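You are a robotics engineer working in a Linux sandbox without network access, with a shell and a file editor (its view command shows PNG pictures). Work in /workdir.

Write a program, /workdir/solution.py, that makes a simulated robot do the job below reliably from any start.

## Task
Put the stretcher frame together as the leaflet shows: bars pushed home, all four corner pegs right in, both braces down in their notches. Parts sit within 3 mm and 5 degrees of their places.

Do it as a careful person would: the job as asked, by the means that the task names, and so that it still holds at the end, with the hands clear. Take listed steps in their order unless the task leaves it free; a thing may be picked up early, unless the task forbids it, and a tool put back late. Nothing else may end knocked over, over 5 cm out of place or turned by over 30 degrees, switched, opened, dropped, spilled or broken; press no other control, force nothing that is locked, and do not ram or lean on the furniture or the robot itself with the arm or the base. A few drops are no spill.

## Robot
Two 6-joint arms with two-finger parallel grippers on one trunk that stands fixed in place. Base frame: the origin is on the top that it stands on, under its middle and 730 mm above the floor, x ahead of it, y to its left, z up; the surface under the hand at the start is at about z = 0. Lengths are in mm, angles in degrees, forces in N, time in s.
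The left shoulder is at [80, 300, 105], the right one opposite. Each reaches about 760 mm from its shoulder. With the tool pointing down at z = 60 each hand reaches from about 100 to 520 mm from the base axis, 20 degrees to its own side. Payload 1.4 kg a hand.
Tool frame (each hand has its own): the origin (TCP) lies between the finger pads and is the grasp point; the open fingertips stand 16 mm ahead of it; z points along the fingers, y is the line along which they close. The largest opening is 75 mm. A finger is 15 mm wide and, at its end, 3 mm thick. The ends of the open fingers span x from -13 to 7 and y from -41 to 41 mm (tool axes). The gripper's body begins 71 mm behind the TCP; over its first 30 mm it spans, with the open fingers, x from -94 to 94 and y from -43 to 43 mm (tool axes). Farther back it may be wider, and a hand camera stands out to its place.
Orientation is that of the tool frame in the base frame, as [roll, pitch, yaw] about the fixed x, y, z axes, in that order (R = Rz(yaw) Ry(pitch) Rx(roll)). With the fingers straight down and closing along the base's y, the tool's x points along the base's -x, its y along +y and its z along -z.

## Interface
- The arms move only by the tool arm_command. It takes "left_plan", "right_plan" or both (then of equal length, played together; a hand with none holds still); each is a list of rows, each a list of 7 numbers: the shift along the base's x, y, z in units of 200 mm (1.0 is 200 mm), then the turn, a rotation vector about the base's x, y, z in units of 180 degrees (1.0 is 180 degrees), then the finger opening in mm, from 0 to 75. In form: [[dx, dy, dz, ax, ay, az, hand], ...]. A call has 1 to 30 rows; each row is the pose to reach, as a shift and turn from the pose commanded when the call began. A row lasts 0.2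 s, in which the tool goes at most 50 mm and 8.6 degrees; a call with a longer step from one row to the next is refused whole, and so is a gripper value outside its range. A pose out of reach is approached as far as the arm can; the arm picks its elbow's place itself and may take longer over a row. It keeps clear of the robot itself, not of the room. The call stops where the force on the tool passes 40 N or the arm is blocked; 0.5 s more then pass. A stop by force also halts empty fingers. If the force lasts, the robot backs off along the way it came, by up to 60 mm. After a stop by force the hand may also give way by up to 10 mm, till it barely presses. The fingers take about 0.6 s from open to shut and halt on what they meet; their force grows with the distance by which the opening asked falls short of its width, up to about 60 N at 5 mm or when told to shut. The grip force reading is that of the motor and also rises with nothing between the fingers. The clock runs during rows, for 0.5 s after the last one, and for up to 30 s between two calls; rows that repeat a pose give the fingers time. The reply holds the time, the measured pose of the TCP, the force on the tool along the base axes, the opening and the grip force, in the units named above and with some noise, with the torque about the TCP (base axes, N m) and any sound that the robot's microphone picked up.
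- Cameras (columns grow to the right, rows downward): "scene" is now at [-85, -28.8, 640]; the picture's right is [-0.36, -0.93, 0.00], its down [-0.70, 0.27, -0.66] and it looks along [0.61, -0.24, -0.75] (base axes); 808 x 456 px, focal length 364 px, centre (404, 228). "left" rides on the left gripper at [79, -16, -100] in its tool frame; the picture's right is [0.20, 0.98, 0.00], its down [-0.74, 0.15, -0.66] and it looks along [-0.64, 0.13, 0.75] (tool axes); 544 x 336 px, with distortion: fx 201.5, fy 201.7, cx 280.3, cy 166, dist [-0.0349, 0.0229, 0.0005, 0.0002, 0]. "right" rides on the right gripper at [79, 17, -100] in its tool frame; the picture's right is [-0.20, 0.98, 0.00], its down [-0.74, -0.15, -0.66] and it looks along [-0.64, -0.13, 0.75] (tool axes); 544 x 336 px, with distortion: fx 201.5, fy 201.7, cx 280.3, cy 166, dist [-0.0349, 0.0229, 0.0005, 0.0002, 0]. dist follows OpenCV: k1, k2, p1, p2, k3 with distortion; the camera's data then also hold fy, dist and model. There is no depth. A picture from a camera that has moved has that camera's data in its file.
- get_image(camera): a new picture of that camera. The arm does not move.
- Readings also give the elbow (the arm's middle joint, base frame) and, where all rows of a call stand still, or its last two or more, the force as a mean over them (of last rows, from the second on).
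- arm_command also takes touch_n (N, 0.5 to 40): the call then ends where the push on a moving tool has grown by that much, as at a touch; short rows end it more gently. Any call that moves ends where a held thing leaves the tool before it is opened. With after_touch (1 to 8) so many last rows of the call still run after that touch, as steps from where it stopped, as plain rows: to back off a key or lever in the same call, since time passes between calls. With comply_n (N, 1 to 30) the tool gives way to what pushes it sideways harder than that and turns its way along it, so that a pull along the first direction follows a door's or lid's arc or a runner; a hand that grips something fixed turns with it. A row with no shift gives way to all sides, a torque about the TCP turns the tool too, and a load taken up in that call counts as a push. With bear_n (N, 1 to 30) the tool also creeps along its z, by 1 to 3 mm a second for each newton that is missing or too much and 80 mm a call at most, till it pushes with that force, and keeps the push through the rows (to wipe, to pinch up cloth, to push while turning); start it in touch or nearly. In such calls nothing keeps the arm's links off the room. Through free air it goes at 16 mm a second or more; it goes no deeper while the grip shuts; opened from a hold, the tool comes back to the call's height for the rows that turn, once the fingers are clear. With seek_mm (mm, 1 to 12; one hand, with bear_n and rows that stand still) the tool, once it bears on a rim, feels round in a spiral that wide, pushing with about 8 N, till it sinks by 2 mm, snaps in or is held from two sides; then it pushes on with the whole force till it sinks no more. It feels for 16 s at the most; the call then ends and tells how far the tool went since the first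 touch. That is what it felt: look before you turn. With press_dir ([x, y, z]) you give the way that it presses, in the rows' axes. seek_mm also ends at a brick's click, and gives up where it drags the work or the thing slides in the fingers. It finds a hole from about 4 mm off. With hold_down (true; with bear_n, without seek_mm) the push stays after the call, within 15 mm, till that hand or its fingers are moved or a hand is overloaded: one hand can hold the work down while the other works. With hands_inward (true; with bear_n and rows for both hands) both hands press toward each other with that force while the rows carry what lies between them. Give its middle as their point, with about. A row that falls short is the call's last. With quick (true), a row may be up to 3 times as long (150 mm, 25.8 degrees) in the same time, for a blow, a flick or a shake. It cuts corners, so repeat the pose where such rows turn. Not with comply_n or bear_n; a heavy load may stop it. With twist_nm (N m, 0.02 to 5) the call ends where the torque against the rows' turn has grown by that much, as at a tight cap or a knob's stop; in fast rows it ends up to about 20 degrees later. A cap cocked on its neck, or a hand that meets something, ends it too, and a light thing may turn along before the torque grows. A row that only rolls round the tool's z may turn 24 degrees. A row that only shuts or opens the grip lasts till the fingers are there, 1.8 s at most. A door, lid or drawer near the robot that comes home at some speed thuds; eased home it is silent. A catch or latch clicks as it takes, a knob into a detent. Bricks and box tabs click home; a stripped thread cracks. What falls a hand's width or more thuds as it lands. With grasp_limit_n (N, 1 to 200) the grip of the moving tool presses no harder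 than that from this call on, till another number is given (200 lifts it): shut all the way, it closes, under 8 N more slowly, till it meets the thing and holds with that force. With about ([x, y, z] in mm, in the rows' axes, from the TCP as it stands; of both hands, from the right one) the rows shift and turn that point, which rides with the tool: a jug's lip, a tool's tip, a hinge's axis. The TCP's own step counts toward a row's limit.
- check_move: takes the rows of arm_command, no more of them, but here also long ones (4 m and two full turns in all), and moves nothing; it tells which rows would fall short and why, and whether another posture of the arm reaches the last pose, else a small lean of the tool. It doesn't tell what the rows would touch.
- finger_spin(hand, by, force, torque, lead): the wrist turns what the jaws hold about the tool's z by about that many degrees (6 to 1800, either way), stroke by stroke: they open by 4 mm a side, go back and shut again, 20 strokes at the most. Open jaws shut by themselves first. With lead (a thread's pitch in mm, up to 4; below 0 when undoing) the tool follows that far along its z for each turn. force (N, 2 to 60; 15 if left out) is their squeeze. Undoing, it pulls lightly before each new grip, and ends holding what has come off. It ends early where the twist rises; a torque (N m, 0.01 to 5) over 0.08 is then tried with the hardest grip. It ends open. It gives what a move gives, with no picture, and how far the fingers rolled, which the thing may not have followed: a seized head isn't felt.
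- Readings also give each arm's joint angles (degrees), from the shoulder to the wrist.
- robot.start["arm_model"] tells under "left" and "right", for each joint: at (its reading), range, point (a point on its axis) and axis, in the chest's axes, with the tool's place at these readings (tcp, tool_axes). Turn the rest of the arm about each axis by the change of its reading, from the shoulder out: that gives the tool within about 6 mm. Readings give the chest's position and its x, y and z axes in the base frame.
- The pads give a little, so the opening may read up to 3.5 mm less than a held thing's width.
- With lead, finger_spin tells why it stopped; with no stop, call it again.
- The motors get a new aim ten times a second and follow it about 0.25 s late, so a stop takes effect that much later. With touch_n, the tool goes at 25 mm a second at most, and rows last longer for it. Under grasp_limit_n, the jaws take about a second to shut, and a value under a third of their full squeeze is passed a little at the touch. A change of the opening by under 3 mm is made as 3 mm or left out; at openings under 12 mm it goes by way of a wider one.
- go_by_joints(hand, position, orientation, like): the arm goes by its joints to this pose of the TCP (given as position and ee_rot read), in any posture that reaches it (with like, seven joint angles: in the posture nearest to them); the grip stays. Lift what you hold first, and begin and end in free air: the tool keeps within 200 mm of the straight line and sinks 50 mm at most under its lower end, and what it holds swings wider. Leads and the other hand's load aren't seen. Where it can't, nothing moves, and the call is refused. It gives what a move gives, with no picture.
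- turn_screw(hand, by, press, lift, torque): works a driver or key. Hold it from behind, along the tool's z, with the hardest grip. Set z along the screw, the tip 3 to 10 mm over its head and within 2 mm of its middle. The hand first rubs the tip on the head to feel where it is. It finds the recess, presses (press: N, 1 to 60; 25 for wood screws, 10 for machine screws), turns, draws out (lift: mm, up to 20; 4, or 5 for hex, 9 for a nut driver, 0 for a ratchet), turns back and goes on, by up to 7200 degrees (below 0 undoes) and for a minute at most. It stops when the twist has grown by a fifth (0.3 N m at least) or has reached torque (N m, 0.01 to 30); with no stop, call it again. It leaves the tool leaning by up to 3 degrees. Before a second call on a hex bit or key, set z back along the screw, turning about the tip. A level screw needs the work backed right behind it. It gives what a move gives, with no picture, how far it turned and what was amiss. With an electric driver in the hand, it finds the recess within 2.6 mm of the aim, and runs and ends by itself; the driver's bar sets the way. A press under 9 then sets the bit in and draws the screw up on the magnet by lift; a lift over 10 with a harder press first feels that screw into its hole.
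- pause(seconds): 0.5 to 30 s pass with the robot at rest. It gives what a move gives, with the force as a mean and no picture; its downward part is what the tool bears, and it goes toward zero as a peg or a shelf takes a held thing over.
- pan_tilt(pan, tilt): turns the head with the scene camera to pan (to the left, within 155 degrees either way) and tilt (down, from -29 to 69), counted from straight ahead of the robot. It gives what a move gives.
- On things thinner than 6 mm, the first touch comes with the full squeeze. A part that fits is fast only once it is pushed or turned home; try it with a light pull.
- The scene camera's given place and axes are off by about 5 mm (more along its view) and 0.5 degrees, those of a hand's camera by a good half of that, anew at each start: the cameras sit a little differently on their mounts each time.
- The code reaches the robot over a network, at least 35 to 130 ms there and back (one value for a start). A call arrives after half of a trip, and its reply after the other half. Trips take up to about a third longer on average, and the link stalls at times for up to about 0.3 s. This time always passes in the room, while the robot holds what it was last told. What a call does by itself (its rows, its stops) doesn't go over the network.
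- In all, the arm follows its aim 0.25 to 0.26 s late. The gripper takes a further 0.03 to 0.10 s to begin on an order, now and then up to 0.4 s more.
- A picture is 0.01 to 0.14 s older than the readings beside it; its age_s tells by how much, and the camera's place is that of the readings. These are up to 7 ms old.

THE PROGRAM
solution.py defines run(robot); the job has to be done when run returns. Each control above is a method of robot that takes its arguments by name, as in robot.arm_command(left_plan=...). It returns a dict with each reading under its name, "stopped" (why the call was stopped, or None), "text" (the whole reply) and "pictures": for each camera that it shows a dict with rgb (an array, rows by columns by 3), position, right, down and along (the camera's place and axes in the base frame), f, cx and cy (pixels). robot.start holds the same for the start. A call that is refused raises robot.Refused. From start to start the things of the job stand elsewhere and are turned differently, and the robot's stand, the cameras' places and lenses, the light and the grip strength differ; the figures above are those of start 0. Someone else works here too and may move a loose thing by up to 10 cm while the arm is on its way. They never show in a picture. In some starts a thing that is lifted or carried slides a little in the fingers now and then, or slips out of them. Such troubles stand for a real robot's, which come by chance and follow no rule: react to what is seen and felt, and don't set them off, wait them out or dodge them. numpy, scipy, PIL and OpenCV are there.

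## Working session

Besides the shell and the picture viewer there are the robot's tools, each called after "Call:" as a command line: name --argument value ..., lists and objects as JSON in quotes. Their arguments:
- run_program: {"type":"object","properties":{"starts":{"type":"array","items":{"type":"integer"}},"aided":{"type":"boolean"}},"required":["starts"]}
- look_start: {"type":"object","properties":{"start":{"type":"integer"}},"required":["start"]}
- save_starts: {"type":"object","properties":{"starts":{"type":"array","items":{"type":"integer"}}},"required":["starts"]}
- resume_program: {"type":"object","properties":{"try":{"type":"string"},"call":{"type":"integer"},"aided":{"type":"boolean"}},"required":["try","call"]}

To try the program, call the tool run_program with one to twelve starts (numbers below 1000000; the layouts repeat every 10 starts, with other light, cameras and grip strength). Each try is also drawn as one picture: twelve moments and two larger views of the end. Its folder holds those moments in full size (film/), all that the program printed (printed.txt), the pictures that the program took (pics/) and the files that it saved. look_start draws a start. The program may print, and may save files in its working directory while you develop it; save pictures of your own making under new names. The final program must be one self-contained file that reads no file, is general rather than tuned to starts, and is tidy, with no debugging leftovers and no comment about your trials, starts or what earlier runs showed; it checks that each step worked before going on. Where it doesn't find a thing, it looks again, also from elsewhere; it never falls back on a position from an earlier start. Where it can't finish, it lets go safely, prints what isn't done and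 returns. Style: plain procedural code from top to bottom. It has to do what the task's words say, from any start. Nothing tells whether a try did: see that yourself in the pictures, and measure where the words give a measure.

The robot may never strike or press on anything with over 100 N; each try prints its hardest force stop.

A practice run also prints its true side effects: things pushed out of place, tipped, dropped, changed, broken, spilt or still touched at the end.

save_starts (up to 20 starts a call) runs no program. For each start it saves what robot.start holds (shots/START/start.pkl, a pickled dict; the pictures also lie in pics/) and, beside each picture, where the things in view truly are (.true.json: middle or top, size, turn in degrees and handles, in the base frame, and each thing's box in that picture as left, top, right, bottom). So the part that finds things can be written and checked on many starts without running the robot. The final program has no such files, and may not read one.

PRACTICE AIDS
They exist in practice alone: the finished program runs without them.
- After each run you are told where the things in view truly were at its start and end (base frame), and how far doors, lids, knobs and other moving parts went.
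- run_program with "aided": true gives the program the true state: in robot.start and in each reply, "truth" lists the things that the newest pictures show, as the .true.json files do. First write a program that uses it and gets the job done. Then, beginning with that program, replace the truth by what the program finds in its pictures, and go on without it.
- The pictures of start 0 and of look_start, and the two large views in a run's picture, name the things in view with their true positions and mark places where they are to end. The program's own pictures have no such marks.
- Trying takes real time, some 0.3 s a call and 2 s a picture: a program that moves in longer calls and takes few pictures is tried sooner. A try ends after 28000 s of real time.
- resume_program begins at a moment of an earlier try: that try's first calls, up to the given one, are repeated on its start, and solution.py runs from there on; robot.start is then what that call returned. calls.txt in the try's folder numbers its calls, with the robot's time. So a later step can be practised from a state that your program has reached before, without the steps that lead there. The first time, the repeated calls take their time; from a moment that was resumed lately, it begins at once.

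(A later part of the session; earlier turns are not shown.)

```bash
cd /workdir && ls && wc -l src/*.py && cat mk mkr && cat src/10_geom.py src/20_models.py
```

```text
bak
dev
mk
mkr
pics
runs
shots
solution.py
src
start0
tmp
   70 src/10_geom.py
   81 src/20_models.py
  237 src/30_vision.py
   52 src/35_fingers.py
  261 src/40_arm.py
  106 src/45_search.py
  132 src/50_look.py
  236 src/60_hand.py
  383 src/70_job.py
  134 src/80_run.py
 1692 total
#!/bin/bash
cd /workdir; cat src/[0-9]*.py dev/dbg.py dev/$1.py > solution.py; python3 -m py_compile solution.py; rm -rf __pycache__
#!/bin/bash
# mkr driver run call
cd /workdir; cat src/[0-9]*.py dev/dbg.py dev/$1.py | sed "s#__CK__#/workdir/runs/$2/ck_$3.pkl#" > solution.py; python3 -m py_compile solution.py; rm -rf __pycache__
from dataclasses import dataclass, replace
from types import SimpleNamespace

import cv2
import numpy as np
from scipy.spatial.transform import Rotation

X, Y, Z = np.eye(3)


# ---------------------------------------------------------------- poses

def pose(position=(0, 0, 0), rotation=np.eye(3)):
    T = np.eye(4)
    T[:3, :3], T[:3, 3] = rotation, position
    return T


def turn(axis, degrees):
    return cv2.Rodrigues(np.radians(degrees) * np.asarray(axis, float))[0]


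def rotvec(R):
    """The rotation vector of R, in degrees."""
    return np.degrees(Rotation.from_matrix(R).as_rotvec())


def inverse(T):
    return pose(-T[:3, :3].T @ T[:3, 3], T[:3, :3].T)


def place_of(T, points):
    return np.asarray(points, float) @ T[:3, :3].T + T[:3, 3]


def nudged(T, step, pivot=None):
    """T shifted by step[:3] (mm) and turned by step[3:] (degrees) about the pivot."""
    pivot = T[:3, 3] if pivot is None else pivot
    R = turn(step[3:], 1)
    return pose(pivot + R @ (T[:3, 3] - pivot) + step[:3], R @ T[:3, :3])


def lifted(T, mm):
    return pose(mm * Z) @ T


def gap(goal, T):
    """The step that takes T to goal."""
    return np.r_[goal[:3, 3] - T[:3, 3], rotvec(goal[:3, :3] @ T[:3, :3].T)]


def yaw_of(T):
    return np.degrees(np.arctan2(T[1, 0], T[0, 0]))


def wrap(angle, period=360):
    return (angle + period / 2) % period - period / 2


def flat_pose(x, y, z, yaw):
    return pose((x, y, z), turn(Z, yaw))


def norm(v):
    return float(np.linalg.norm(v))


def unit(v):
    return v / np.linalg.norm(v, axis=-1, keepdims=True)



# ---------------------------------------------------------------- the parts' shapes
# A part's own frame: x along it, z up from its underside (a peg's: from under its head).

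BOARD_TOP, BAR_TOP, BAR_HALF, NOTCH_HALF, NOTCH_FLOOR = 12., 20.5, 17.9, 12.55, 9.5
LONG_HOLE, SHORT_HOLE = 132., 102.
BRACE_TOP, BRACE_HALF, BRACE_SEAT, LAP_HALF, LAP_FLOOR = 10.3, 11.9, 10., 12.6, 4.9
HOLDER_TOP, HEAD_TOP, PEG_TIP = 22.5, 11.8, np.array([0, 0, -19.3])
SIZES = {"board": (880, 350, BOARD_TOP), "long bar": (300, 36, BAR_TOP), "short bar": (240, 36, BAR_TOP), "long brace": (299, 24, BRACE_TOP),
         "short brace": (238, 24, BRACE_TOP), "holder": (200, 40, HOLDER_TOP), "peg": (15, 15, HEAD_TOP)}

# Rough colours, as [log brightness, log red/blue, log green/red].
WOOD, BRACE, GREY = np.array([.15, .45, -.16]), np.array([-.05, .68, -.29]), np.array([0., 0, 0])
GREEN, BROWN, TABLE = np.array([-.85, -.2, .35]), np.array([-1.15, .46, -.29]), np.array([-.1, .66, -.23])
SHADE = np.array([-.65, .05, -.02])


def segment(a, b, spacing=1.0):
    """Points along an edge, as rows of [place, step to the next, number]."""
    a, b = np.array(a, float), np.array(b, float)
    n = max(1, round(norm(b - a) / spacing) - 1)
    t = np.arange(1, n + 1)[:, None] / (n + 1)
    return np.c_[a + t * (b - a), np.tile((b - a) / (n + 1), (n, 1)), np.arange(n) - n // 2]


def circle(x, z, radius, n=32):
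    a = np.arange(n) * 2 * np.pi / n
    c, s, zero = radius * np.cos(a), radius * np.sin(a), np.zeros(n)
    return np.c_[x + c, s, z + zero, -s * 2 * np.pi / n, c * 2 * np.pi / n, zero, np.arange(n) * 2]


def extruded(half_outline, half_width, spacing=1.0):
    """The edges of a part whose side view is this outline and its mirror image."""
    outline = list(half_outline) + [(-x, z) for x, z in reversed(half_outline)]
    edges = []
    for (x0, z0), (x1, z1) in zip(outline, outline[1:] + outline[:1]):
        edges.append(segment((x0, -half_width, z0), (x0, half_width, z0), spacing))
        edges += [segment((x0, y, z0), (x1, y, z1), spacing) for y in (-half_width, half_width)]
    return edges


def shape(colour, side, edges, slabs=(), holes=(), rods=(), slot=None):
    """slabs: (x0, x1, half width, z0, z1), mirrored in x, as is the shaded slot; holes: (x, z, radius); rods: (radius, z0, z1)."""
    boxes = np.array([[(a, -y, z0), (b, y, z1)] for x0, x1, y, z0, z1 in slabs
                      for a, b in (((x0, x1), (-x1, -x0)) if x0 else ((-x1, x1),))])
    edges = edges + [circle(*hole) for hole in holes] + [circle(0, z, r) for r, z0, z1 in rods for z in (z0, z1)]
    return SimpleNamespace(colour=colour, side=side, edges=np.vstack(edges), boxes=boxes, holes=holes, rods=rods, slot=slot)


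def long_bar_shape(end=150, slot=114, low=7.1, high=14):
    outline = [(end, 0), (end, low), (slot, low), (slot, high), (end, high), (end, BAR_TOP), (NOTCH_HALF, BAR_TOP), (NOTCH_HALF, NOTCH_FLOOR)]
    slabs = [(0, end, BAR_HALF, 0, low), (0, slot, BAR_HALF, low, NOTCH_FLOOR), (NOTCH_HALF, slot, BAR_HALF, NOTCH_FLOOR, high),
             (NOTCH_HALF, end, BAR_HALF, high, BAR_TOP)]
    return shape(WOOD, WOOD + SHADE, extruded(outline, BAR_HALF), slabs, [(x, BAR_TOP, 4.05) for x in (-LONG_HOLE, LONG_HOLE)],
                 slot=(slot - .1, end - .01, BAR_HALF - .01, low - .01, high + .01))


def short_bar_shape(shoulder=84, taper=115.8, tip=119.8, low=6.9, high=13.5, half=17.8):
    edges = extruded([(shoulder, 0), (shoulder, BAR_TOP), (NOTCH_HALF, BAR_TOP), (NOTCH_HALF, NOTCH_FLOOR)], BAR_HALF)
    for s in (-1, 1):
        edges += [segment((s * tip, 3 - half, z), (s * tip, half - 3, z)) for z in (low + 1.5, high - 1.4)]
        for z in (low, high):
            edges.append(segment((s * shoulder, -half, z), (s * shoulder, half, z)))
            edges += [segment((s * shoulder, y, z), (s * taper, y, z)) for y in (-half, half)]
    slabs = [(0, shoulder, BAR_HALF, 0, NOTCH_FLOOR), (NOTCH_HALF, shoulder, BAR_HALF, NOTCH_FLOOR, BAR_TOP),
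             (shoulder, taper, half, low, high), (shoulder, tip, half - 3, low + 1.5, high - 1.4)]
    return shape(WOOD, WOOD + SHADE, edges, slabs, [(x, high, 3.8) for x in (-SHORT_HOLE, SHORT_HOLE)])


SHAPES = {
    "board": shape(GREY, TABLE + SHADE, extruded([(440, 0), (440, BOARD_TOP)], 175, 2), [(0, 440, 175, 0, BOARD_TOP)]),
    "long bar": long_bar_shape(),
    "short bar": short_bar_shape(),
    "short brace": shape(BRACE, BRACE + SHADE, extruded([(119.2, 0), (119.2, BRACE_TOP), (LAP_HALF, BRACE_TOP), (LAP_HALF, LAP_FLOOR)], BRACE_HALF),
                         [(0, 119.2, BRACE_HALF, 0, LAP_FLOOR), (LAP_HALF, 119.2, BRACE_HALF, LAP_FLOOR, BRACE_TOP)]),
    "long brace": shape(BRACE, BRACE + SHADE, extruded([(LAP_HALF, LAP_FLOOR), (LAP_HALF, 0), (149.5, 0), (149.5, BRACE_TOP)], BRACE_HALF),
                        [(LAP_HALF, 149.5, BRACE_HALF, 0, LAP_FLOOR), (0, 149.5, BRACE_HALF, LAP_FLOOR, BRACE_TOP)]),
    "holder": shape(GREEN, GREEN, extruded([(100.3, 0), (100.3, HOLDER_TOP)], 20), [(0, 100.3, 20, 0, HOLDER_TOP)]),
    "peg": shape(BROWN, BROWN, [], rods=[(7.3, .2, HEAD_TOP - .5), (3.5, -16.3, .2), (1.9, PEG_TIP[2], -16.3)]),
}
```

```bash
cd /workdir && cat src/30_vision.py src/35_fingers.py
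```

```text
# ---------------------------------------------------------------- fitting the shapes to a picture

COLOUR_SPREAD, DARK_SPREAD = np.array([.45, .1, .07]), np.array([.3, .35, .15])  # a dark thing's tint changes with the light on it
GAMMA = 1.5


def camera_pose(picture):
    axes = np.c_[picture["right"], picture["down"], picture["along"]]
    return pose(picture["position"], Rotation.from_matrix(axes).as_matrix())


def make_view(picture, camera):
    rgb = picture["rgb"].astype(np.float32)
    r, g, b = np.log(np.moveaxis(rgb, 2, 0) + 8)
    return SimpleNamespace(rgb=rgb, light=(rgb / 255) ** GAMMA, tone=np.dstack([(r + g + b) / 3, r - b, g - r]), camera=camera, hidden=np.zeros(r.shape, np.uint8),
                           f=np.array([picture["f"], picture.get("fy", picture["f"])]), centre=np.array([picture["cx"], picture["cy"]]),
                           dist=np.array(picture.get("dist", np.zeros(5)), float))


def project(view, points):
    """Pixels of points that are given in the camera's frame."""
    x, y = (points[:, :2] / np.maximum(points[:, 2:], 1)).T
    k1, k2, p1, p2, k3 = view.dist
    r2 = np.minimum(x * x + y * y, 6)
    k = 1 + r2 * (k1 + r2 * (k2 + r2 * k3))
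    return view.centre + view.f * np.c_[x * k + 2 * p1 * x * y + p2 * (r2 + 2 * x * x), y * k + 2 * p2 * x * y + p1 * (r2 + 2 * y * y)]


def pixels_of(view, points):
    return project(view, place_of(inverse(view.camera), points))


def in_sight(view, pixels, border=2):
    h, w = view.hidden.shape
    u, v = np.round(np.clip(pixels, -1e4, 1e4)).astype(int).T
    inside = (u >= border) & (u < w - border) & (v >= border) & (v < h - border)
    return inside & (view.hidden[v.clip(0, h - 1), u.clip(0, w - 1)] == 0)


def cast(parts, origin, rays):
    """How far each ray goes (in ray lengths), and the colour that it should meet there: none behind the board, the first of the parts."""
    depth = origin[2] / np.maximum(-rays[:, 2], 1e-6)
    ground = place_of(inverse(parts[0].pose), origin + depth[:, None] * rays)
    colour = np.where(((ground[:, 1] < -165) | (np.abs(ground[:, 0]) > 560))[:, None], np.nan, TABLE)
    for part in parts:
        form, back = SHAPES[part.kind], inverse(part.pose)
        o, d = place_of(back, origin), rays @ back[:3, :3].T + 1e-12
        up = part.pose[2, :3]
        for low, high in form.boxes:
            a, b = (low - o) / d, (high - o) / d
            enter = np.minimum(a, b)
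            t = enter.max(1)
            hit = np.flatnonzero((t < np.maximum(a, b).min(1)) & (t > 0) & (t < depth))
            depth[hit] = t[hit]
            colour[hit] = np.where(np.abs(up[enter[hit].argmax(1)])[:, None] > .7, form.colour, form.side)
            p = o + t[hit, None] * d[hit]
            for x, z, radius in form.holes:
                colour[hit[(np.hypot(p[:, 0] - x, p[:, 1]) < radius) & (np.abs(p[:, 2] - z) < .01)]] = form.colour + 2 * SHADE
            if form.slot:
                x0, x1, y, z0, z1 = form.slot
                colour[hit[((np.abs(p) > (x0, -1, z0)) & (np.abs(p) < (x1, y, z1))).all(1)]] = form.colour + 2 * SHADE
        for radius, z0, z1 in form.rods:
            a, b = (d[:, :2] ** 2).sum(1), d[:, :2] @ o[:2]
            root = np.sqrt(np.maximum(b * b - a * (o[:2] @ o[:2] - radius ** 2), 0))
            ends = (np.array([[z0], [z1]]) - o[2]) / d[:, 2]
            t = np.maximum((-b - root) / a, ends.min(0))
            hit = np.flatnonzero((t < np.minimum((-b + root) / a, ends.max(0))) & (t > 0) & (t < depth))
            depth[hit] = t[hit]
            colour[hit] = np.where((t == ends.min(0))[hit, None], form.colour, form.side)
    return depth, colour


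def outline_of(part, eye):
    """A part's edge points in its own frame; a rod's flanks depend on where it is seen from."""
    form = SHAPES[part.kind]
    flank = unit(np.cross(Z, place_of(inverse(part.pose), eye)) + 1e-9)
    return np.vstack([form.edges] + [segment(s * r * flank + z0 * Z, s * r * flank + z1 * Z)
                                     for r, z0, z1 in form.rods for s in (-1, 1)])


def thin_out(view, points, steps, numbers, spacing):
    """Of edge points in the camera's frame, those in sight about `spacing` pixels apart; with their pixels and normals."""
    pixels = project(view, points)
    along = project(view, points + steps) - pixels
    length = np.linalg.norm(along, axis=1) + 1e-6
    every = 2 ** np.round(np.log2(spacing / length)).clip(0, 6)
    keep = np.flatnonzero((points[:, 2] > 20) & (numbers % every == 0) & in_sight(view, pixels))
    return keep, pixels[keep], along[keep, ::-1] * (1, -1) / length[keep, None]


def edge_samples(view, parts, spacing, outlines_only, ignored):
    """The edge points that should show in the picture, and the change of colour to expect across each."""
    eye, back = view.camera[:3, 3], inverse(view.camera)
    rows = [outline_of(part, eye) for part in parts]
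    owner = np.concatenate([np.full(len(r), i) for i, r in enumerate(rows)])
    points = np.vstack([place_of(back @ part.pose, r[:, :3]) for part, r in zip(parts, rows)])
    steps = np.vstack([r[:, 3:6] @ (back @ part.pose)[:3, :3].T for part, r in zip(parts, rows)])
    rows = np.vstack(rows)
    keep, pixels, normals = thin_out(view, points, steps, rows[:, 6], spacing)
    points, owner, crosswise = points[keep], owner[keep], np.abs(unit(rows[keep, 3:6])[:, 0]) < .8
    across = np.c_[normals / view.f, np.zeros(len(keep))]
    rays = np.vstack([points / points[:, 2:] + k * across for k in (0, -.6, .6, -2.2, 2.2)])
    depth, colour = cast(parts, eye, rays @ view.camera[:3, :3].T)
    colour = colour.reshape(5, -1, 3)
    change = colour[4] - colour[3] if outlines_only else colour[2] - colour[1]
    tinted = np.linalg.norm((change / COLOUR_SPREAD)[:, 1:], axis=1) > 2.5
    lone = (colour[1] == colour[3]).all(1) & (colour[2] == colour[4]).all(1)
    usable = (depth[:len(keep)] > points[:, 2] - 1) & (np.linalg.norm((colour[2] - colour[1]) / COLOUR_SPREAD, axis=1) > .8)
    usable &= np.array([part not in ignored for part in parts])[owner] & (tinted | lone & (not outlines_only))
    usable &= ~(colour[3:, :, :2] > (-.2, .3)).all((0, 2))  # between two wooden tops, a gap's far side would be taken for the edge
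    dark = np.array([part.kind == "peg" for part in parts])[owner[usable], None]
    probe = change[usable] / np.where(dark, DARK_SPREAD, COLOUR_SPREAD * (1e3 if outlines_only else 1, 1, 1)) ** 2
    return SimpleNamespace(points=points[usable], owner=owner[usable], pixels=pixels[usable], normals=normals[usable], crosswise=crosswise[usable],
                           weight=np.where(lone, 1, .15)[usable], probe=probe / (probe * change[usable]).sum(1, keepdims=True))


def profiles(image, samples, offsets):
    """The picture's values along each sample's normal, smoothed along the edge."""
    line = samples.pixels[:, None] + offsets[None, :, None] * samples.normals[:, None]
    along = (samples.normals[:, ::-1] * (1, -1))[:, None]
    return sum(cv2.remap(image, (line + k * along).astype(np.float32), None, cv2.INTER_LINEAR, borderMode=cv2.BORDER_REPLICATE)
               for k in (-1, 0, 1)) / 3


def edge_candidates(view, samples, reach, count):
    """Up to `count` offsets (pixels) along each normal at which the expected edge may lie, and how well each matches."""
    step, rows = .5, np.arange(len(samples.pixels))[:, None]
    offsets = np.arange(-reach - 3, reach + 3.1, step)
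    tone = np.einsum("nkc,nc->nk", profiles(view.tone, samples, offsets), samples.probe)
    rise = tone[:, 6:] - tone[:, :-6]
    middle = offsets[3:-3]
    free = in_sight(view, (samples.pixels[:, None] + middle[None, :, None] * samples.normals[:, None]).reshape(-1, 2))
    peaks = np.where((rise >= np.roll(rise, 1, 1)) & (rise > np.roll(rise, -1, 1)) & free.reshape(rise.shape), rise, 0)[:, 3:-3]
    best = np.argsort(-peaks, axis=1)[:, :count]
    match = np.clip((peaks[rows, best] - .12) / .35, 0, 1)
    rgb = profiles(view.light, samples, offsets)
    slope = rgb[:, 2:] - rgb[:, :-2]
    at = best + 6
    way = rgb[rows, at + 4] - rgb[rows, at - 4]
    near = at[..., None] + np.arange(-4, 5)
    steep = np.einsum("nckd,ncd->nck", slope[rows[..., None], near - 1], way)
    steep = np.maximum(steep - .4 * steep[..., 2:-2].max(2, keepdims=True), 0) * np.hanning(13)[2:-2] + 1e-12
    return (steep * offsets[near]).sum(2) / steep.sum(2), match


def pixel_motion(view, samples, pivots):
    """How far each sample moves along its normal per mm and per degree of a motion about its pivot."""
    p, n = samples.points, samples.normals * view.f
    pull = np.c_[n, -(n * p[:, :2]).sum(1) / p[:, 2]] / p[:, 2:] @ view.camera[:3, :3].T
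    return np.c_[pull, np.radians(np.cross(place_of(view.camera, p) - pivots, pull))]


def settle(motion, offsets, match, weight, information, pull, step, widths, noise):
    """The step that draws the samples to their candidates, as the window about each narrows."""
    for width in widths:
        likeness = match * np.exp(-.5 * ((offsets - (motion @ step)[:, None]) / width) ** 2)
        total = likeness.sum(1) + 1e-9
        w = weight * total / (total + .25) / max(noise, width) ** 2
        normal = information + motion.T @ (motion * w[:, None])
        step = np.linalg.solve(normal, pull + motion.T @ (w * (likeness * offsets).sum(1) / total))
    return step, normal


def agreement(motion, offsets, match, steps, width):
    shifts = (steps @ motion.T).astype(np.float32)
    return (match * np.maximum(1 - ((offsets - shifts[..., None]) / (2 * width)) ** 2, 0)).max(-1)


def fit(view, parts, camera_spread, pivot, wide=True, ignored=()):
    """Moves the camera and the parts, each within its spread, till their edges lie on the picture's.

    A part with `held` set rides with the camera. Leaves in each part how many edge points were in sight and what share matched."""
    n, random = len(parts), np.random.default_rng(0)
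    prior = np.zeros((6 * n + 6, 6 * n + 6))
    for i, spread in enumerate([part.spread for part in parts] + [camera_spread]):
        prior[6 * i:6 * i + 6, 6 * i:6 * i + 6] = np.linalg.inv(spread)
    moved = np.zeros(6 * n + 6)
    normal = prior
    for part in parts:
        part.seen, part.share = 0, 0.
    for spacing, reach, widths in [(12, 36, (4, 3, 2, 2))][:wide] + [(7, 9, (4, 3, 2.5, 2, 1.5, 1)), (4, 3, (1.5, 1, .8, .6, .6))]:
        samples = edge_samples(view, parts, spacing, reach > 20, ignored)
        if len(samples.owner) < 10:
            break
        offsets, match = edge_candidates(view, samples, reach, 4 if reach > 20 else 2)
        motion = np.zeros((len(offsets), n + 1, 6))
        centres = np.array([part.pose[:3, 3] for part in parts])
        motion[np.arange(len(offsets)), samples.owner] = pixel_motion(view, samples, centres[samples.owner])
        loose = np.array([not part.held for part in parts])[samples.owner]
        motion[:, n] = -pixel_motion(view, samples, pivot) * loose[:, None]
        motion = motion.reshape(len(offsets), -1)
        starts = [np.zeros(6 * n + 6)]
        if reach > 20:
            tries = random.multivariate_normal(np.zeros(len(prior)), np.linalg.inv(prior), 600, method="cholesky")
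            tries *= random.uniform(.2, 1.2, (600, 1))
            starts += list(tries[np.argsort(-agreement(motion, offsets, match, tries, 4).sum(1))[:7]])
        results = [settle(motion, offsets, match, samples.weight if reach < 20 else 1, prior, -prior @ moved, s, widths, .7) for s in starts]
        step, normal = max(results, key=lambda r: agreement(motion, offsets, match, r[0], 1.5).sum() - .5 * r[0] @ prior @ r[0])
        moved += step
        for i, part in enumerate(parts):
            part.pose = nudged(part.pose, step[6 * i:6 * i + 6])
            if part.held:
                part.pose = nudged(part.pose, step[-6:], pivot)
        view.camera = nudged(view.camera, step[-6:], pivot)
        good = agreement(motion, offsets, match, step, .6) > .3
        for i, part in enumerate(parts):
            weight = samples.weight * (samples.owner == i)
            across = weight * samples.crosswise
            part.seen, part.share = weight.sum(), min(weight @ good / max(weight.sum(), 1), (across @ good + 4) / (across.sum() + 4) + .2)
        view.debug = (samples, offsets, match, motion, step, good)
    spread = np.linalg.inv(normal)
    for i, part in enumerate(parts):
        part.spread = spread[6 * i:6 * i + 6, 6 * i:6 * i + 6]
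    return spread[-6:, -6:]


def spread_of(*sigmas):
    return np.diag(np.square(np.maximum(sigmas, 1e-3)))


def lying(mm, degrees):
    return spread_of(mm, mm, .05, .02, .02, degrees)


@dataclass(eq=False)
class Part:
    kind: str
    pose: np.ndarray
    spread: np.ndarray
    home: np.ndarray = None  # its pose in the finished frame
    seat: tuple = None  # the part that it sits in, and its pose there
    held: bool = False
    lost: bool = False
    false_alarms: int = 0  # how often it seemed lost and was found in its old place
    seen: float = 0
    share: float = 0

# ---------------------------------------------------------------- the fingers in their own camera's picture
# Points of a finger: x and z of the tool frame, y outward from its pad.

FINGER = np.array([(6.6, 24.6, -52), (7.2, 7.3, -11.7), (6.6, 2.8, 15.7), (6.6, .1, 15.7), (-5.5, -.35, 14.3), (-59.2, 2.8, -45)])
FINGER_ROOT = np.array([(7, 26, -52), (7, 24, -71), (7, 2, -71), (-59, 2, -71), (-59, 24, -71)])
GRIPPER_BODY = np.array([(x, y, z) for x, z in ((6, -63), (6, -110), (-60, -66), (-60, -110)) for y in (-45, 45)], float)


def finger_points(points, side, opening):
    return (points + (0, opening / 2, 0)) * (1, side, 1)


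def hide_gripper(view, mount, opening, margin=5):
    """Marks the pixels that the gripper covers."""
    blocks = [finger_points(p, side, opening) for side in (-1, 1) for p in (FINGER[1:], np.vstack([FINGER[:2], FINGER[-1:], FINGER_ROOT]))]
    for block in blocks + [GRIPPER_BODY]:
        corners = project(view, place_of(inverse(mount), block))
        cv2.fillConvexPoly(view.hidden, cv2.convexHull(np.round(corners * 8).astype(np.int32)), 1, shift=3)
    view.hidden = cv2.dilate(view.hidden, np.ones((margin, margin)))


def finger_samples(view, opening):
    """Points of the fingers' outline, where the picture should go from dark to light."""
    back, rows, inner = inverse(view.camera), [], []
    for side in (-1, 1):
        corners = finger_points(FINGER, side, opening)
        pad_shows = side * view.camera[1, 3] < opening / 2 - 3
        for i in (0, 1, 2, 3, 4) if pad_shows else (0, 1, 2):
            rows.append(segment(corners[i], corners[i + 1], .5))
            inner.append(np.tile(finger_points(np.array([0, 3, -10.]), side, opening), (len(rows[-1]), 1)))
    rows, inner = np.vstack(rows), np.vstack(inner)
    points = place_of(back, rows[:, :3])
    keep, pixels, normals = thin_out(view, points, rows[:, 3:6] @ back[:3, :3].T, rows[:, 6], 2)
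    normals *= np.sign(((pixels - pixels_of(view, inner[keep])) * normals).sum(1, keepdims=True))
    keep, pixels, normals = (a[pixels[:, 1] < view.centre[1] + 75] for a in (keep, pixels, normals))
    return SimpleNamespace(points=points[keep], pixels=pixels, normals=normals, probe=np.tile([1.2, 0, 0], (len(keep), 1)))


def fit_mount(picture, mount, opening):
    """Where the camera truly sits on the gripper, by the fingers' outline in its picture."""
    view, moved = make_view(picture, mount), np.zeros(6)
    prior = np.linalg.inv(spread_of(3, 3, 3, .35, .35, .35))
    for reach, widths in ((16, (10, 7, 5, 3, 2)), (5, (2, 1.5, 1)), (3, (1, .7, .7))):
        samples = finger_samples(view, opening)
        offsets, match = edge_candidates(view, samples, reach, 2)
        motion = -pixel_motion(view, samples, view.camera[:3, 3])
        step, _ = settle(motion, offsets, match, 1, prior, -prior @ moved, np.zeros(6), widths, .7)
        view.camera = nudged(view.camera, step)
        moved += step
    return view.camera
```

```bash
cd /workdir && cat src/40_arm.py src/45_search.py
```

```text
# ---------------------------------------------------------------- the arms
# "Read" poses are those of the motors; "true" poses are those that the hand's camera shows.

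JOINTS = [0, 1, 3, 4, 5, 6]
BACKLASH = np.array([.15, 0, 0, 0, .14, .05])  # degrees either way, of the joints that gravity doesn't preload
FLEX = .04  # how far a link gives, as a share of its motor's lag
DOWN = np.diag([-1., 1, -1])


class Trouble(Exception):
    """A step went wrong."""


def read_pose(reply, hand):
    return pose(reply[hand + "_position"], Rotation.from_euler("xyz", reply[hand + "_ee_rot"], degrees=True).as_matrix())


def new_arm(robot, hand):
    start = robot.start
    model, chest = start["arm_model"][hand], np.round(start["chest position"]) * Z
    pick = lambda key: np.array(model[key], float)[JOINTS]
    arm = SimpleNamespace(robot=robot, hand=hand, zero=pick("at"), limits=pick("range"), points=pick("point") + chest, axes=unit(pick("axis")),
                          tool=pose(model["tcp"] + chest, Rotation.from_matrix(np.transpose(model["tool_axes"])).as_matrix()),
                          lag=np.outer((1, -1), (.45, .95, .95, .8, .75, .8)), way=np.zeros(6), taken_up=np.zeros(6), sightings=[], learned=None,
                          load=None, grip=75., mount=inverse(read_pose(start, hand)) @ camera_pose(start["pictures"][hand]))
    arm.aim = arm.motors = np.array(start[hand + "_joint angles"])[JOINTS]
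    take_reading(arm, start)
    return arm


def links(arm, q):
    """The tool's pose at these joint angles, and each joint's place and axis."""
    R, t, points, axes = np.eye(3), np.zeros(3), np.zeros((6, 3)), np.zeros((6, 3))
    for i in range(6):
        points[i], axes[i] = R @ arm.points[i] + t, R @ arm.axes[i]
        R = R @ turn(arm.axes[i], q[i] - arm.zero[i])
        t = points[i] - R @ arm.points[i]
    return pose(t, R) @ arm.tool, points, axes


def forward(arm, q):
    """The tool's pose at these joint angles, and its motion (mm, degrees) per degree of each joint."""
    T, points, axes = links(arm, q)
    return T, np.vstack([np.radians(np.cross(axes, T[:3, 3] - points)).T, axes.T])


def joints_for(arm, goal, q=None):
    """The joint angles for a read pose, or None if it is beyond the arm's length."""
    if q is None:
        bearing = np.degrees(np.arctan2(*(goal[:2, 3] - arm.points[0, :2])[::-1])) * arm.axes[0, 2]
        q = np.array([bearing, 25, 85, 60, 90, 0])
        q[5] = yaw_of(inverse(forward(arm, q)[0]) @ goal) * np.sign(arm.axes[5] @ arm.tool[:3, 2])
    scale = np.array([1, 1, 1, 4, 4, 4])
    for _ in range(25):
        T, J = forward(arm, q)
        miss, J = gap(goal, T) * scale, J * scale[:, None]
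        if norm(miss) < .01:
            return q
        step = np.linalg.solve(J.T @ J + .001 * np.eye(6), J.T @ miss)
        q = q + step * min(1, 20 / np.abs(step).max())
    return None


def leeway(arm, q):
    """Degrees left to the nearest joint stop or to a stretched elbow."""
    return -1 if q is None else min((q - arm.limits[:, 0]).min(), (arm.limits[:, 1] - q).min(), q[2] - 22)


def take_reading(arm, reply):
    """Takes the joints' angles from a reply: the motors', less what backlash and flex have swallowed."""
    angles = np.array(reply[arm.hand + "_joint angles"])[JOINTS]
    motors = joints_for(arm, read_pose(reply, arm.hand), angles)
    motors = angles if motors is None else motors
    arm.taken_up, arm.motors = np.clip(arm.taken_up + motors - arm.motors, -BACKLASH, BACKLASH), motors
    arm.q = motors - arm.taken_up - FLEX * np.clip(arm.aim - motors, -4, 4)
    arm.read = forward(arm, arm.q)[0]
    arm.opening, arm.force = reply[arm.hand + "_opening"], np.array(reply[arm.hand + "_ft_force"])


# The difference between true and read poses is learned from the pictures, as a Gaussian process over postures and time.

def error_terms(arm, q):
    T, J = forward(arm, q)
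    base = np.eye(6)
    base[:3, 3:] = np.radians(np.cross(np.eye(3), T[:3, 3] - arm.points[0])).T
    return np.c_[J * 1.5, base * (6, 6, 3, 1, 1, 1), np.kron(np.eye(2), T[:3, :3]) * (1, 1, 1, .4, .4, .4)], J


def error_covariance(a, b):
    """a, b: (joint angles, count of the sighting, fixed terms, Jacobians), each an array over sightings."""
    apart = (((a[0][:, None] - b[0][None]) * (1, 1, 1, 1, 1, .4)) ** 2).sum(2)
    drift = .5 ** 2 * np.exp(-apart / 5000) + .14 ** 2 * np.exp(-np.sqrt(apart) / 20 - np.abs(a[1][:, None] - b[1][None]) / 2)
    rows = lambda terms: terms.reshape(6 * len(terms), -1)
    return rows(a[2]) @ rows(b[2]).T + np.kron(drift, np.ones((6, 6))) * (rows(a[3]) @ rows(b[3]).T)


def learn_error(arm, true, spread):
    count = arm.sightings[-1][1] + 1 if arm.sightings else 0
    arm.sightings = arm.sightings[-69:] + [(arm.q, count, *error_terms(arm, arm.q), gap(true, arm.read), spread)]
    columns = [np.array(c) for c in zip(*arm.sightings)]
    covariance = error_covariance(columns, columns)
    for i, noise in enumerate(columns[5]):
        covariance[6 * i:6 * i + 6, 6 * i:6 * i + 6] += noise + spread_of(.1, .1, .1, .04, .04, .04)
    arm.learned = columns, np.linalg.solve(covariance, columns[4].ravel()), covariance


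def error_at(arm, q):
    if arm.learned is None:
        return np.zeros(6)
    columns, weights, _ = arm.learned
    here = [np.array([c]) for c in (q, columns[1][-1], *error_terms(arm, q))]
    return error_covariance(here, columns) @ weights


def error_spread(arm):
    """How unsure the tool's true pose is before the next sighting."""
    here = [np.array([c]) for c in (arm.q, arm.sightings[-1][1] + 1 if arm.sightings else 0, *error_terms(arm, arm.q))]
    spread = error_covariance(here, here)
    if arm.learned is not None:
        link = error_covariance(here, arm.learned[0])
        spread = spread - link @ np.linalg.solve(arm.learned[2], link.T)
    return spread


def true_pose(arm):
    return nudged(arm.read, error_at(arm, arm.q))


def joints_for_true(arm, goal, q=None):
    for _ in range(2):
        rough = joints_for(arm, goal, q) if q is None else q
        q = None if rough is None else joints_for(arm, nudged(goal, -error_at(arm, rough)), rough)
        if q is None:
            return None
    return q


def send(arm, aims, rest=3):
    """Plays these joint aims, one a row, and holds the last for `rest` rows more."""
    rows, last = [], arm.aim
    for aim in aims:
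        aim = np.clip(aim, arm.limits[:, 0] + .3, arm.limits[:, 1] - .3)
        step = gap(forward(arm, aim)[0], forward(arm, last)[0])
        count = int(max(norm(step[:3]) / 42, norm(step[3:]) / 7.5)) + 1
        rows += list(np.linspace(last, aim, count + 1)[1:])
        last = aim
    rows += [last] * rest
    for first in range(0, len(rows), 30):
        origin = forward(arm, arm.aim)[0]
        plan = [[*(gap(forward(arm, q)[0], origin) / (200, 200, 200, 180, 180, 180)).tolist(), arm.grip] for q in rows[first:first + 30]]
        reply = arm.robot.arm_command(**{arm.hand + "_plan": plan})
        arm.aim = rows[first:first + 30][-1]
        take_reading(arm, reply)
        if arm.load and arm.grip == 0 and arm.opening < 4:
            arm.load.held, arm.load.lost, arm.load = False, True, None
            reply = {"stopped": "what it held has slipped out"}
        if reply["stopped"]:
            arm.aim = arm.motors
            raise Trouble(f"the {arm.hand} arm stopped: {reply['stopped']}")


def friction(q):
    """The shoulder's friction grows with the weight that it bears."""
    return np.array([1, 1 + np.sin(np.radians(q[1])), 1, 1, 1, 1])


def lag_for(arm, way, q):
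    return np.where(way == 0, arm.aim - arm.q, friction(q) * np.where(way > 0, arm.lag[0], arm.lag[1]))


def learn_lag(arm, way, miss):
    """Corrects the lag of the joints that have gone a way and ended so far short."""
    for j in np.flatnonzero((way != 0) & (np.abs(miss) < 1.5)):
        lag = arm.lag[int(way[j] < 0), j] + .25 * miss[j] / friction(arm.q)[j]
        arm.lag[int(way[j] < 0), j] = way[j] * np.clip(way[j] * lag, .25, 1.5)


def follow(arm, path, free=True, rest=4):
    """Takes the joints along the path, aiming ahead of each by as much as its friction holds it back."""
    aims, turning_point, begin = [], arm.q.copy(), arm.q.copy()
    way = np.zeros(6)
    for q in path:
        goes = np.abs(q - turning_point) > np.where((q - turning_point) * way > 0, 0, .06)
        way = np.where(goes, np.sign(q - turning_point), way)
        turning_point = np.where(goes, q, turning_point)
        aims.append(turning_point + lag_for(arm, way, q))
    last_leg = path[-1] - (path[-6] if len(path) > 5 else begin)
    send(arm, aims, rest)
    arm.way = np.where(way != 0, way, arm.way)
    if free:
        learn_lag(arm, way * (last_leg * way > .5), path[-1] - arm.q)


def trim(arm, q, slack, point=(0, 0, 0), rounds=5):
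    """Works the joints through their friction till a point of the tool is within `slack` (3 mm, 3 degrees) of where the angles q put it."""
    goal = forward(arm, q)[0] @ pose(point)
    for _ in range(rounds):
        miss = gap(goal, arm.read @ pose(point)) / slack
        if max(norm(miss[:3]), norm(miss[3:])) < 1 or np.abs(arm.aim - arm.q).max() > 3:
            return
        J = forward(arm, arm.q)[1]
        J[:3] += np.radians(np.cross(J[3:].T, arm.read[:3, :3] @ point)).T
        J /= np.array(slack)[:, None]
        best, step = np.inf, None
        for chosen in range(1, 64):
            used = (chosen >> np.arange(6)) & 1
            trial = np.linalg.solve((J * used).T @ (J * used) + .05 * np.eye(6), (J * used).T @ miss)
            unsure = np.array([.08, .11, .13, .08, .06, .08]) * friction(arm.q) * used * np.where(trial * arm.way > 0, 1, 1.6)
            cost = ((miss - J @ trial) ** 2).sum() + ((J * unsure) ** 2).sum()
            if cost < best:
                best, step = cost, trial
        way = np.sign(step) * (np.abs(step) > .01)
        onward = arm.aim + step + np.abs(way) * (way * BACKLASH - arm.taken_up)
        turns, wanted = way * (way * arm.way <= 0), arm.q + step
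        aim = np.where(turns == 0, onward, wanted + .85 * lag_for(arm, way, arm.q))
        arm.way = np.where(way != 0, way, arm.way)
        send(arm, [(arm.aim + aim) / 2, aim], 3)
        learn_lag(arm, turns * ((arm.q - wanted) * turns > .2), wanted - arm.q)


def straight_path(arm, q, end, pace):
    """Joint angles that take the tool straight from those given to a read pose, `pace` mm a row; None if the arm can't."""
    begin, least = forward(arm, q)[0], min(leeway(arm, q), 0)
    step, path = gap(end, begin), []
    for share in np.linspace(0, 1, int(max(norm(step[:3]), 4 * norm(step[3:])) / pace) + 2)[1:]:
        q = joints_for(arm, nudged(begin, share * step), q)
        if q is None or leeway(arm, q) < least - .5:
            return None
        path.append(q)
    return path


def glide(arm, goal, pace=8, free=True):
    """Takes the tool to a true pose, in a straight line if it can."""
    end = joints_for_true(arm, goal)
    if leeway(arm, end) < 0:
        raise Trouble(f"the arm can't reach {goal[:3, 3].round()}")
    path = straight_path(arm, arm.q, forward(arm, end)[0], pace)
    if path is None:
        path = list(np.linspace(arm.q, end, int(6 * np.abs(end - arm.q).max() / pace) + 2)[1:])
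    follow(arm, path, free)


def set_grip(arm, opening):
    if opening != arm.grip:
        arm.grip = float(opening)
        send(arm, [], 5)


def take_up_aim(arm):
    """Brings the arm's commanded pose, which no reading tells, to a known one just above where the tool is."""
    for rise in (6, 2, 0):
        T = lifted(arm.read, rise)
        q = joints_for(arm, T, arm.q)
        if leeway(arm, q) > 0:
            angles = Rotation.from_matrix(T[:3, :3]).as_euler("xyz", degrees=True)
            reply = arm.robot.go_by_joints(hand=arm.hand, position=T[:3, 3].tolist(), orientation=angles.tolist())
            arm.aim = q
            take_reading(arm, reply)
            return


# ---------------------------------------------------------------- searching pictures for the board and the parts

def scene_view(robot, arms):
    """A new picture of the head's camera, with the pixels that the arms cover marked."""
    picture = robot.get_image(camera="scene")["pictures"]["scene"]
    view = make_view(picture, camera_pose(picture))
    for arm in arms:
        tool, points, _ = links(arm, arm.q)
        chain = np.vstack([points[0] * (1, 1, 0), points[1:], place_of(tool, [(-30, 0, -85), (70, 0, -115), (-10, 0, -70), (0, 0, -15)])])
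        if arm.load and arm.load.kind != "peg":
            chain = np.vstack([chain, place_of(tool @ arm.in_hand, [(-120, 0, 0), (120, 0, 0)])])
        for centre in place_of(inverse(view.camera), np.linspace(chain[:-1], chain[1:], 12).reshape(-1, 3)):
            if centre[2] > 60:
                cv2.circle(view.hidden, project(view, centre[None])[0].astype(int).tolist(), int(56 * view.f[0] * norm(centre) / centre[2] ** 2), 1, -1)
    return view


def ground_grid(origin, half_x, half_y, cell):
    """Points of the plane z = 0 of a pose, as rows by columns by 3."""
    x, y = np.meshgrid(np.arange(-half_x, half_x + 1, cell), np.arange(-half_y, half_y + 1, cell))
    return place_of(origin, np.dstack([x, y, 0 * x]))


def tones_at(view, points):
    """The colours that the picture shows at a grid of points; not a number where they are out of sight."""
    local = place_of(inverse(view.camera), points.reshape(-1, 3))
    pixels = project(view, local)
    tone = cv2.remap(view.tone, pixels.reshape(*points.shape[:2], 2).astype(np.float32), None, cv2.INTER_LINEAR)
    tone[~(in_sight(view, pixels) & (local[:, 2] > 30)).reshape(points.shape[:2])] = np.nan
    return tone


def covers(part, points, margin=0):
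    """Which points lie over or under the part."""
    local = np.abs(place_of(inverse(part.pose), points))
    length, width = SIZES[part.kind][:2]
    return (local[..., 0] < length / 2 + margin) & (local[..., 1] < width / 2 + margin)


def best_rectangle(evidence, grid, length, width, weights):
    """The score and flat pose of the best rectangle; `weights` tells what the evidence within each margin about it counts."""
    cell = norm(grid[0, 1] - grid[0, 0])
    middle = (np.array(evidence.shape[::-1]) - 1) / 2
    side = int(2 * norm(middle)) + 1
    size = lambda margin: tuple(2 * round((mm / 2 + margin) / cell) for mm in (length, width))
    total = lambda image, margin: cv2.boxFilter(image, -1, size(margin), normalize=False, borderType=cv2.BORDER_CONSTANT)
    best = (-np.inf, None, 0)
    for angle in np.arange(0, 180, 1.5):
        warp = cv2.getRotationMatrix2D(tuple(middle), angle, 1)
        warp[:, 2] += side / 2 - middle
        turned = cv2.warpAffine(evidence.astype(np.float32), warp, (side, side))
        _, score, _, at = cv2.minMaxLoc(sum(weight * total(turned, margin) for margin, weight in weights.items()))
        if score > best[0]:
            best = (score, cv2.invertAffineTransform(warp) @ (at[0] - .5, at[1] - .5, 1), angle)
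    score, (column, row), angle = best
    across, down = grid[0, 1] - grid[0, 0], grid[1, 0] - grid[0, 0]
    return score * cell ** 2, flat_pose(*(grid[0, 0] + column * across + row * down), angle + np.degrees(np.arctan2(across[1], across[0])))


def find_board(view):
    """The grey board on the wooden table, or None."""
    grid = ground_grid(pose((400, 0, BOARD_TOP)), 360, 960, 6)
    warmth = tones_at(view, grid)[..., 1]
    if np.isfinite(warmth).mean() < .1:
        return None
    evidence = np.nan_to_num(np.clip((np.nanpercentile(warmth[:, :70], 75) - .33 - warmth) / .12, -1, 1))
    _, where = best_rectangle(evidence, grid, *SIZES["board"][:2], {-24: -1, 0: 2, 24: -1})
    board = Part("board", flat_pose(*where[:2, 3], 0, wrap(yaw_of(where) - 90, 180) + 90), lying(12, 1.5))
    fit(view, [board], spread_of(.01, .01, 4, .3, .3, .01), view.camera[:3, 3])
    return board if board.seen > 60 and board.share > .5 else None


def evidence_of(kind, views, board, grid):
    """For each point of the grid: up to 1 where a part of this kind shows over it, down to -1 where none does."""
    total, on_board = np.zeros(grid.shape[:2]), covers(board, grid, -4)
    for view in views:
        low, high = (tones_at(view, grid + z * Z) for z in (2, SIZES[kind][2] - 1))
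        ground = low[on_board & np.isfinite(low[..., 0])]
        if len(ground) < 500:
            continue
        grey = np.median(ground[ground[:, 1] < np.percentile(ground[:, 1], 70)], axis=0)
        channel, step = (2, .14) if kind == "holder" else (1, .2)
        total += np.nan_to_num(np.clip((np.minimum(low, high)[..., channel] - grey[channel] - step) / step * 1.7, -1, 1))
    return np.clip(total, -1, 1) * (on_board | (kind == "holder"))


def search(views, board, known, kinds):
    """Rough poses of parts of these kinds, as (kind, pose, share of it that shows), apart from the parts that are known."""
    grid = ground_grid(lifted(board.pose, BOARD_TOP), 480, 210, 3)
    evidence = {kind: evidence_of(kind, views, board, grid) for kind in kinds}
    free, kinds, found = np.ones(grid.shape[:2]), list(kinds), []
    for part in known:
        free[covers(part, grid, 3) & (part.kind != "peg")] = 0
    best = {kind: (np.inf, None) for kind in kinds}
    while kinds:
        fresh = set()
        while (kind := max(kinds, key=lambda k: best[k][0])) not in fresh:
            best[kind] = best_rectangle(evidence[kind] * free, grid, *SIZES[kind][:2], {0: 1.5, 6: -.5})
            fresh.add(kind)
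        inside = covers(Part(kind, best[kind][1], None), grid)
        found.append((kind, best[kind][1], (evidence[kind] * free)[inside].mean()))
        free[cv2.dilate(inside.astype(np.uint8), np.ones((3, 3))) > 0] = 0
        kinds.remove(kind)
    return found
```

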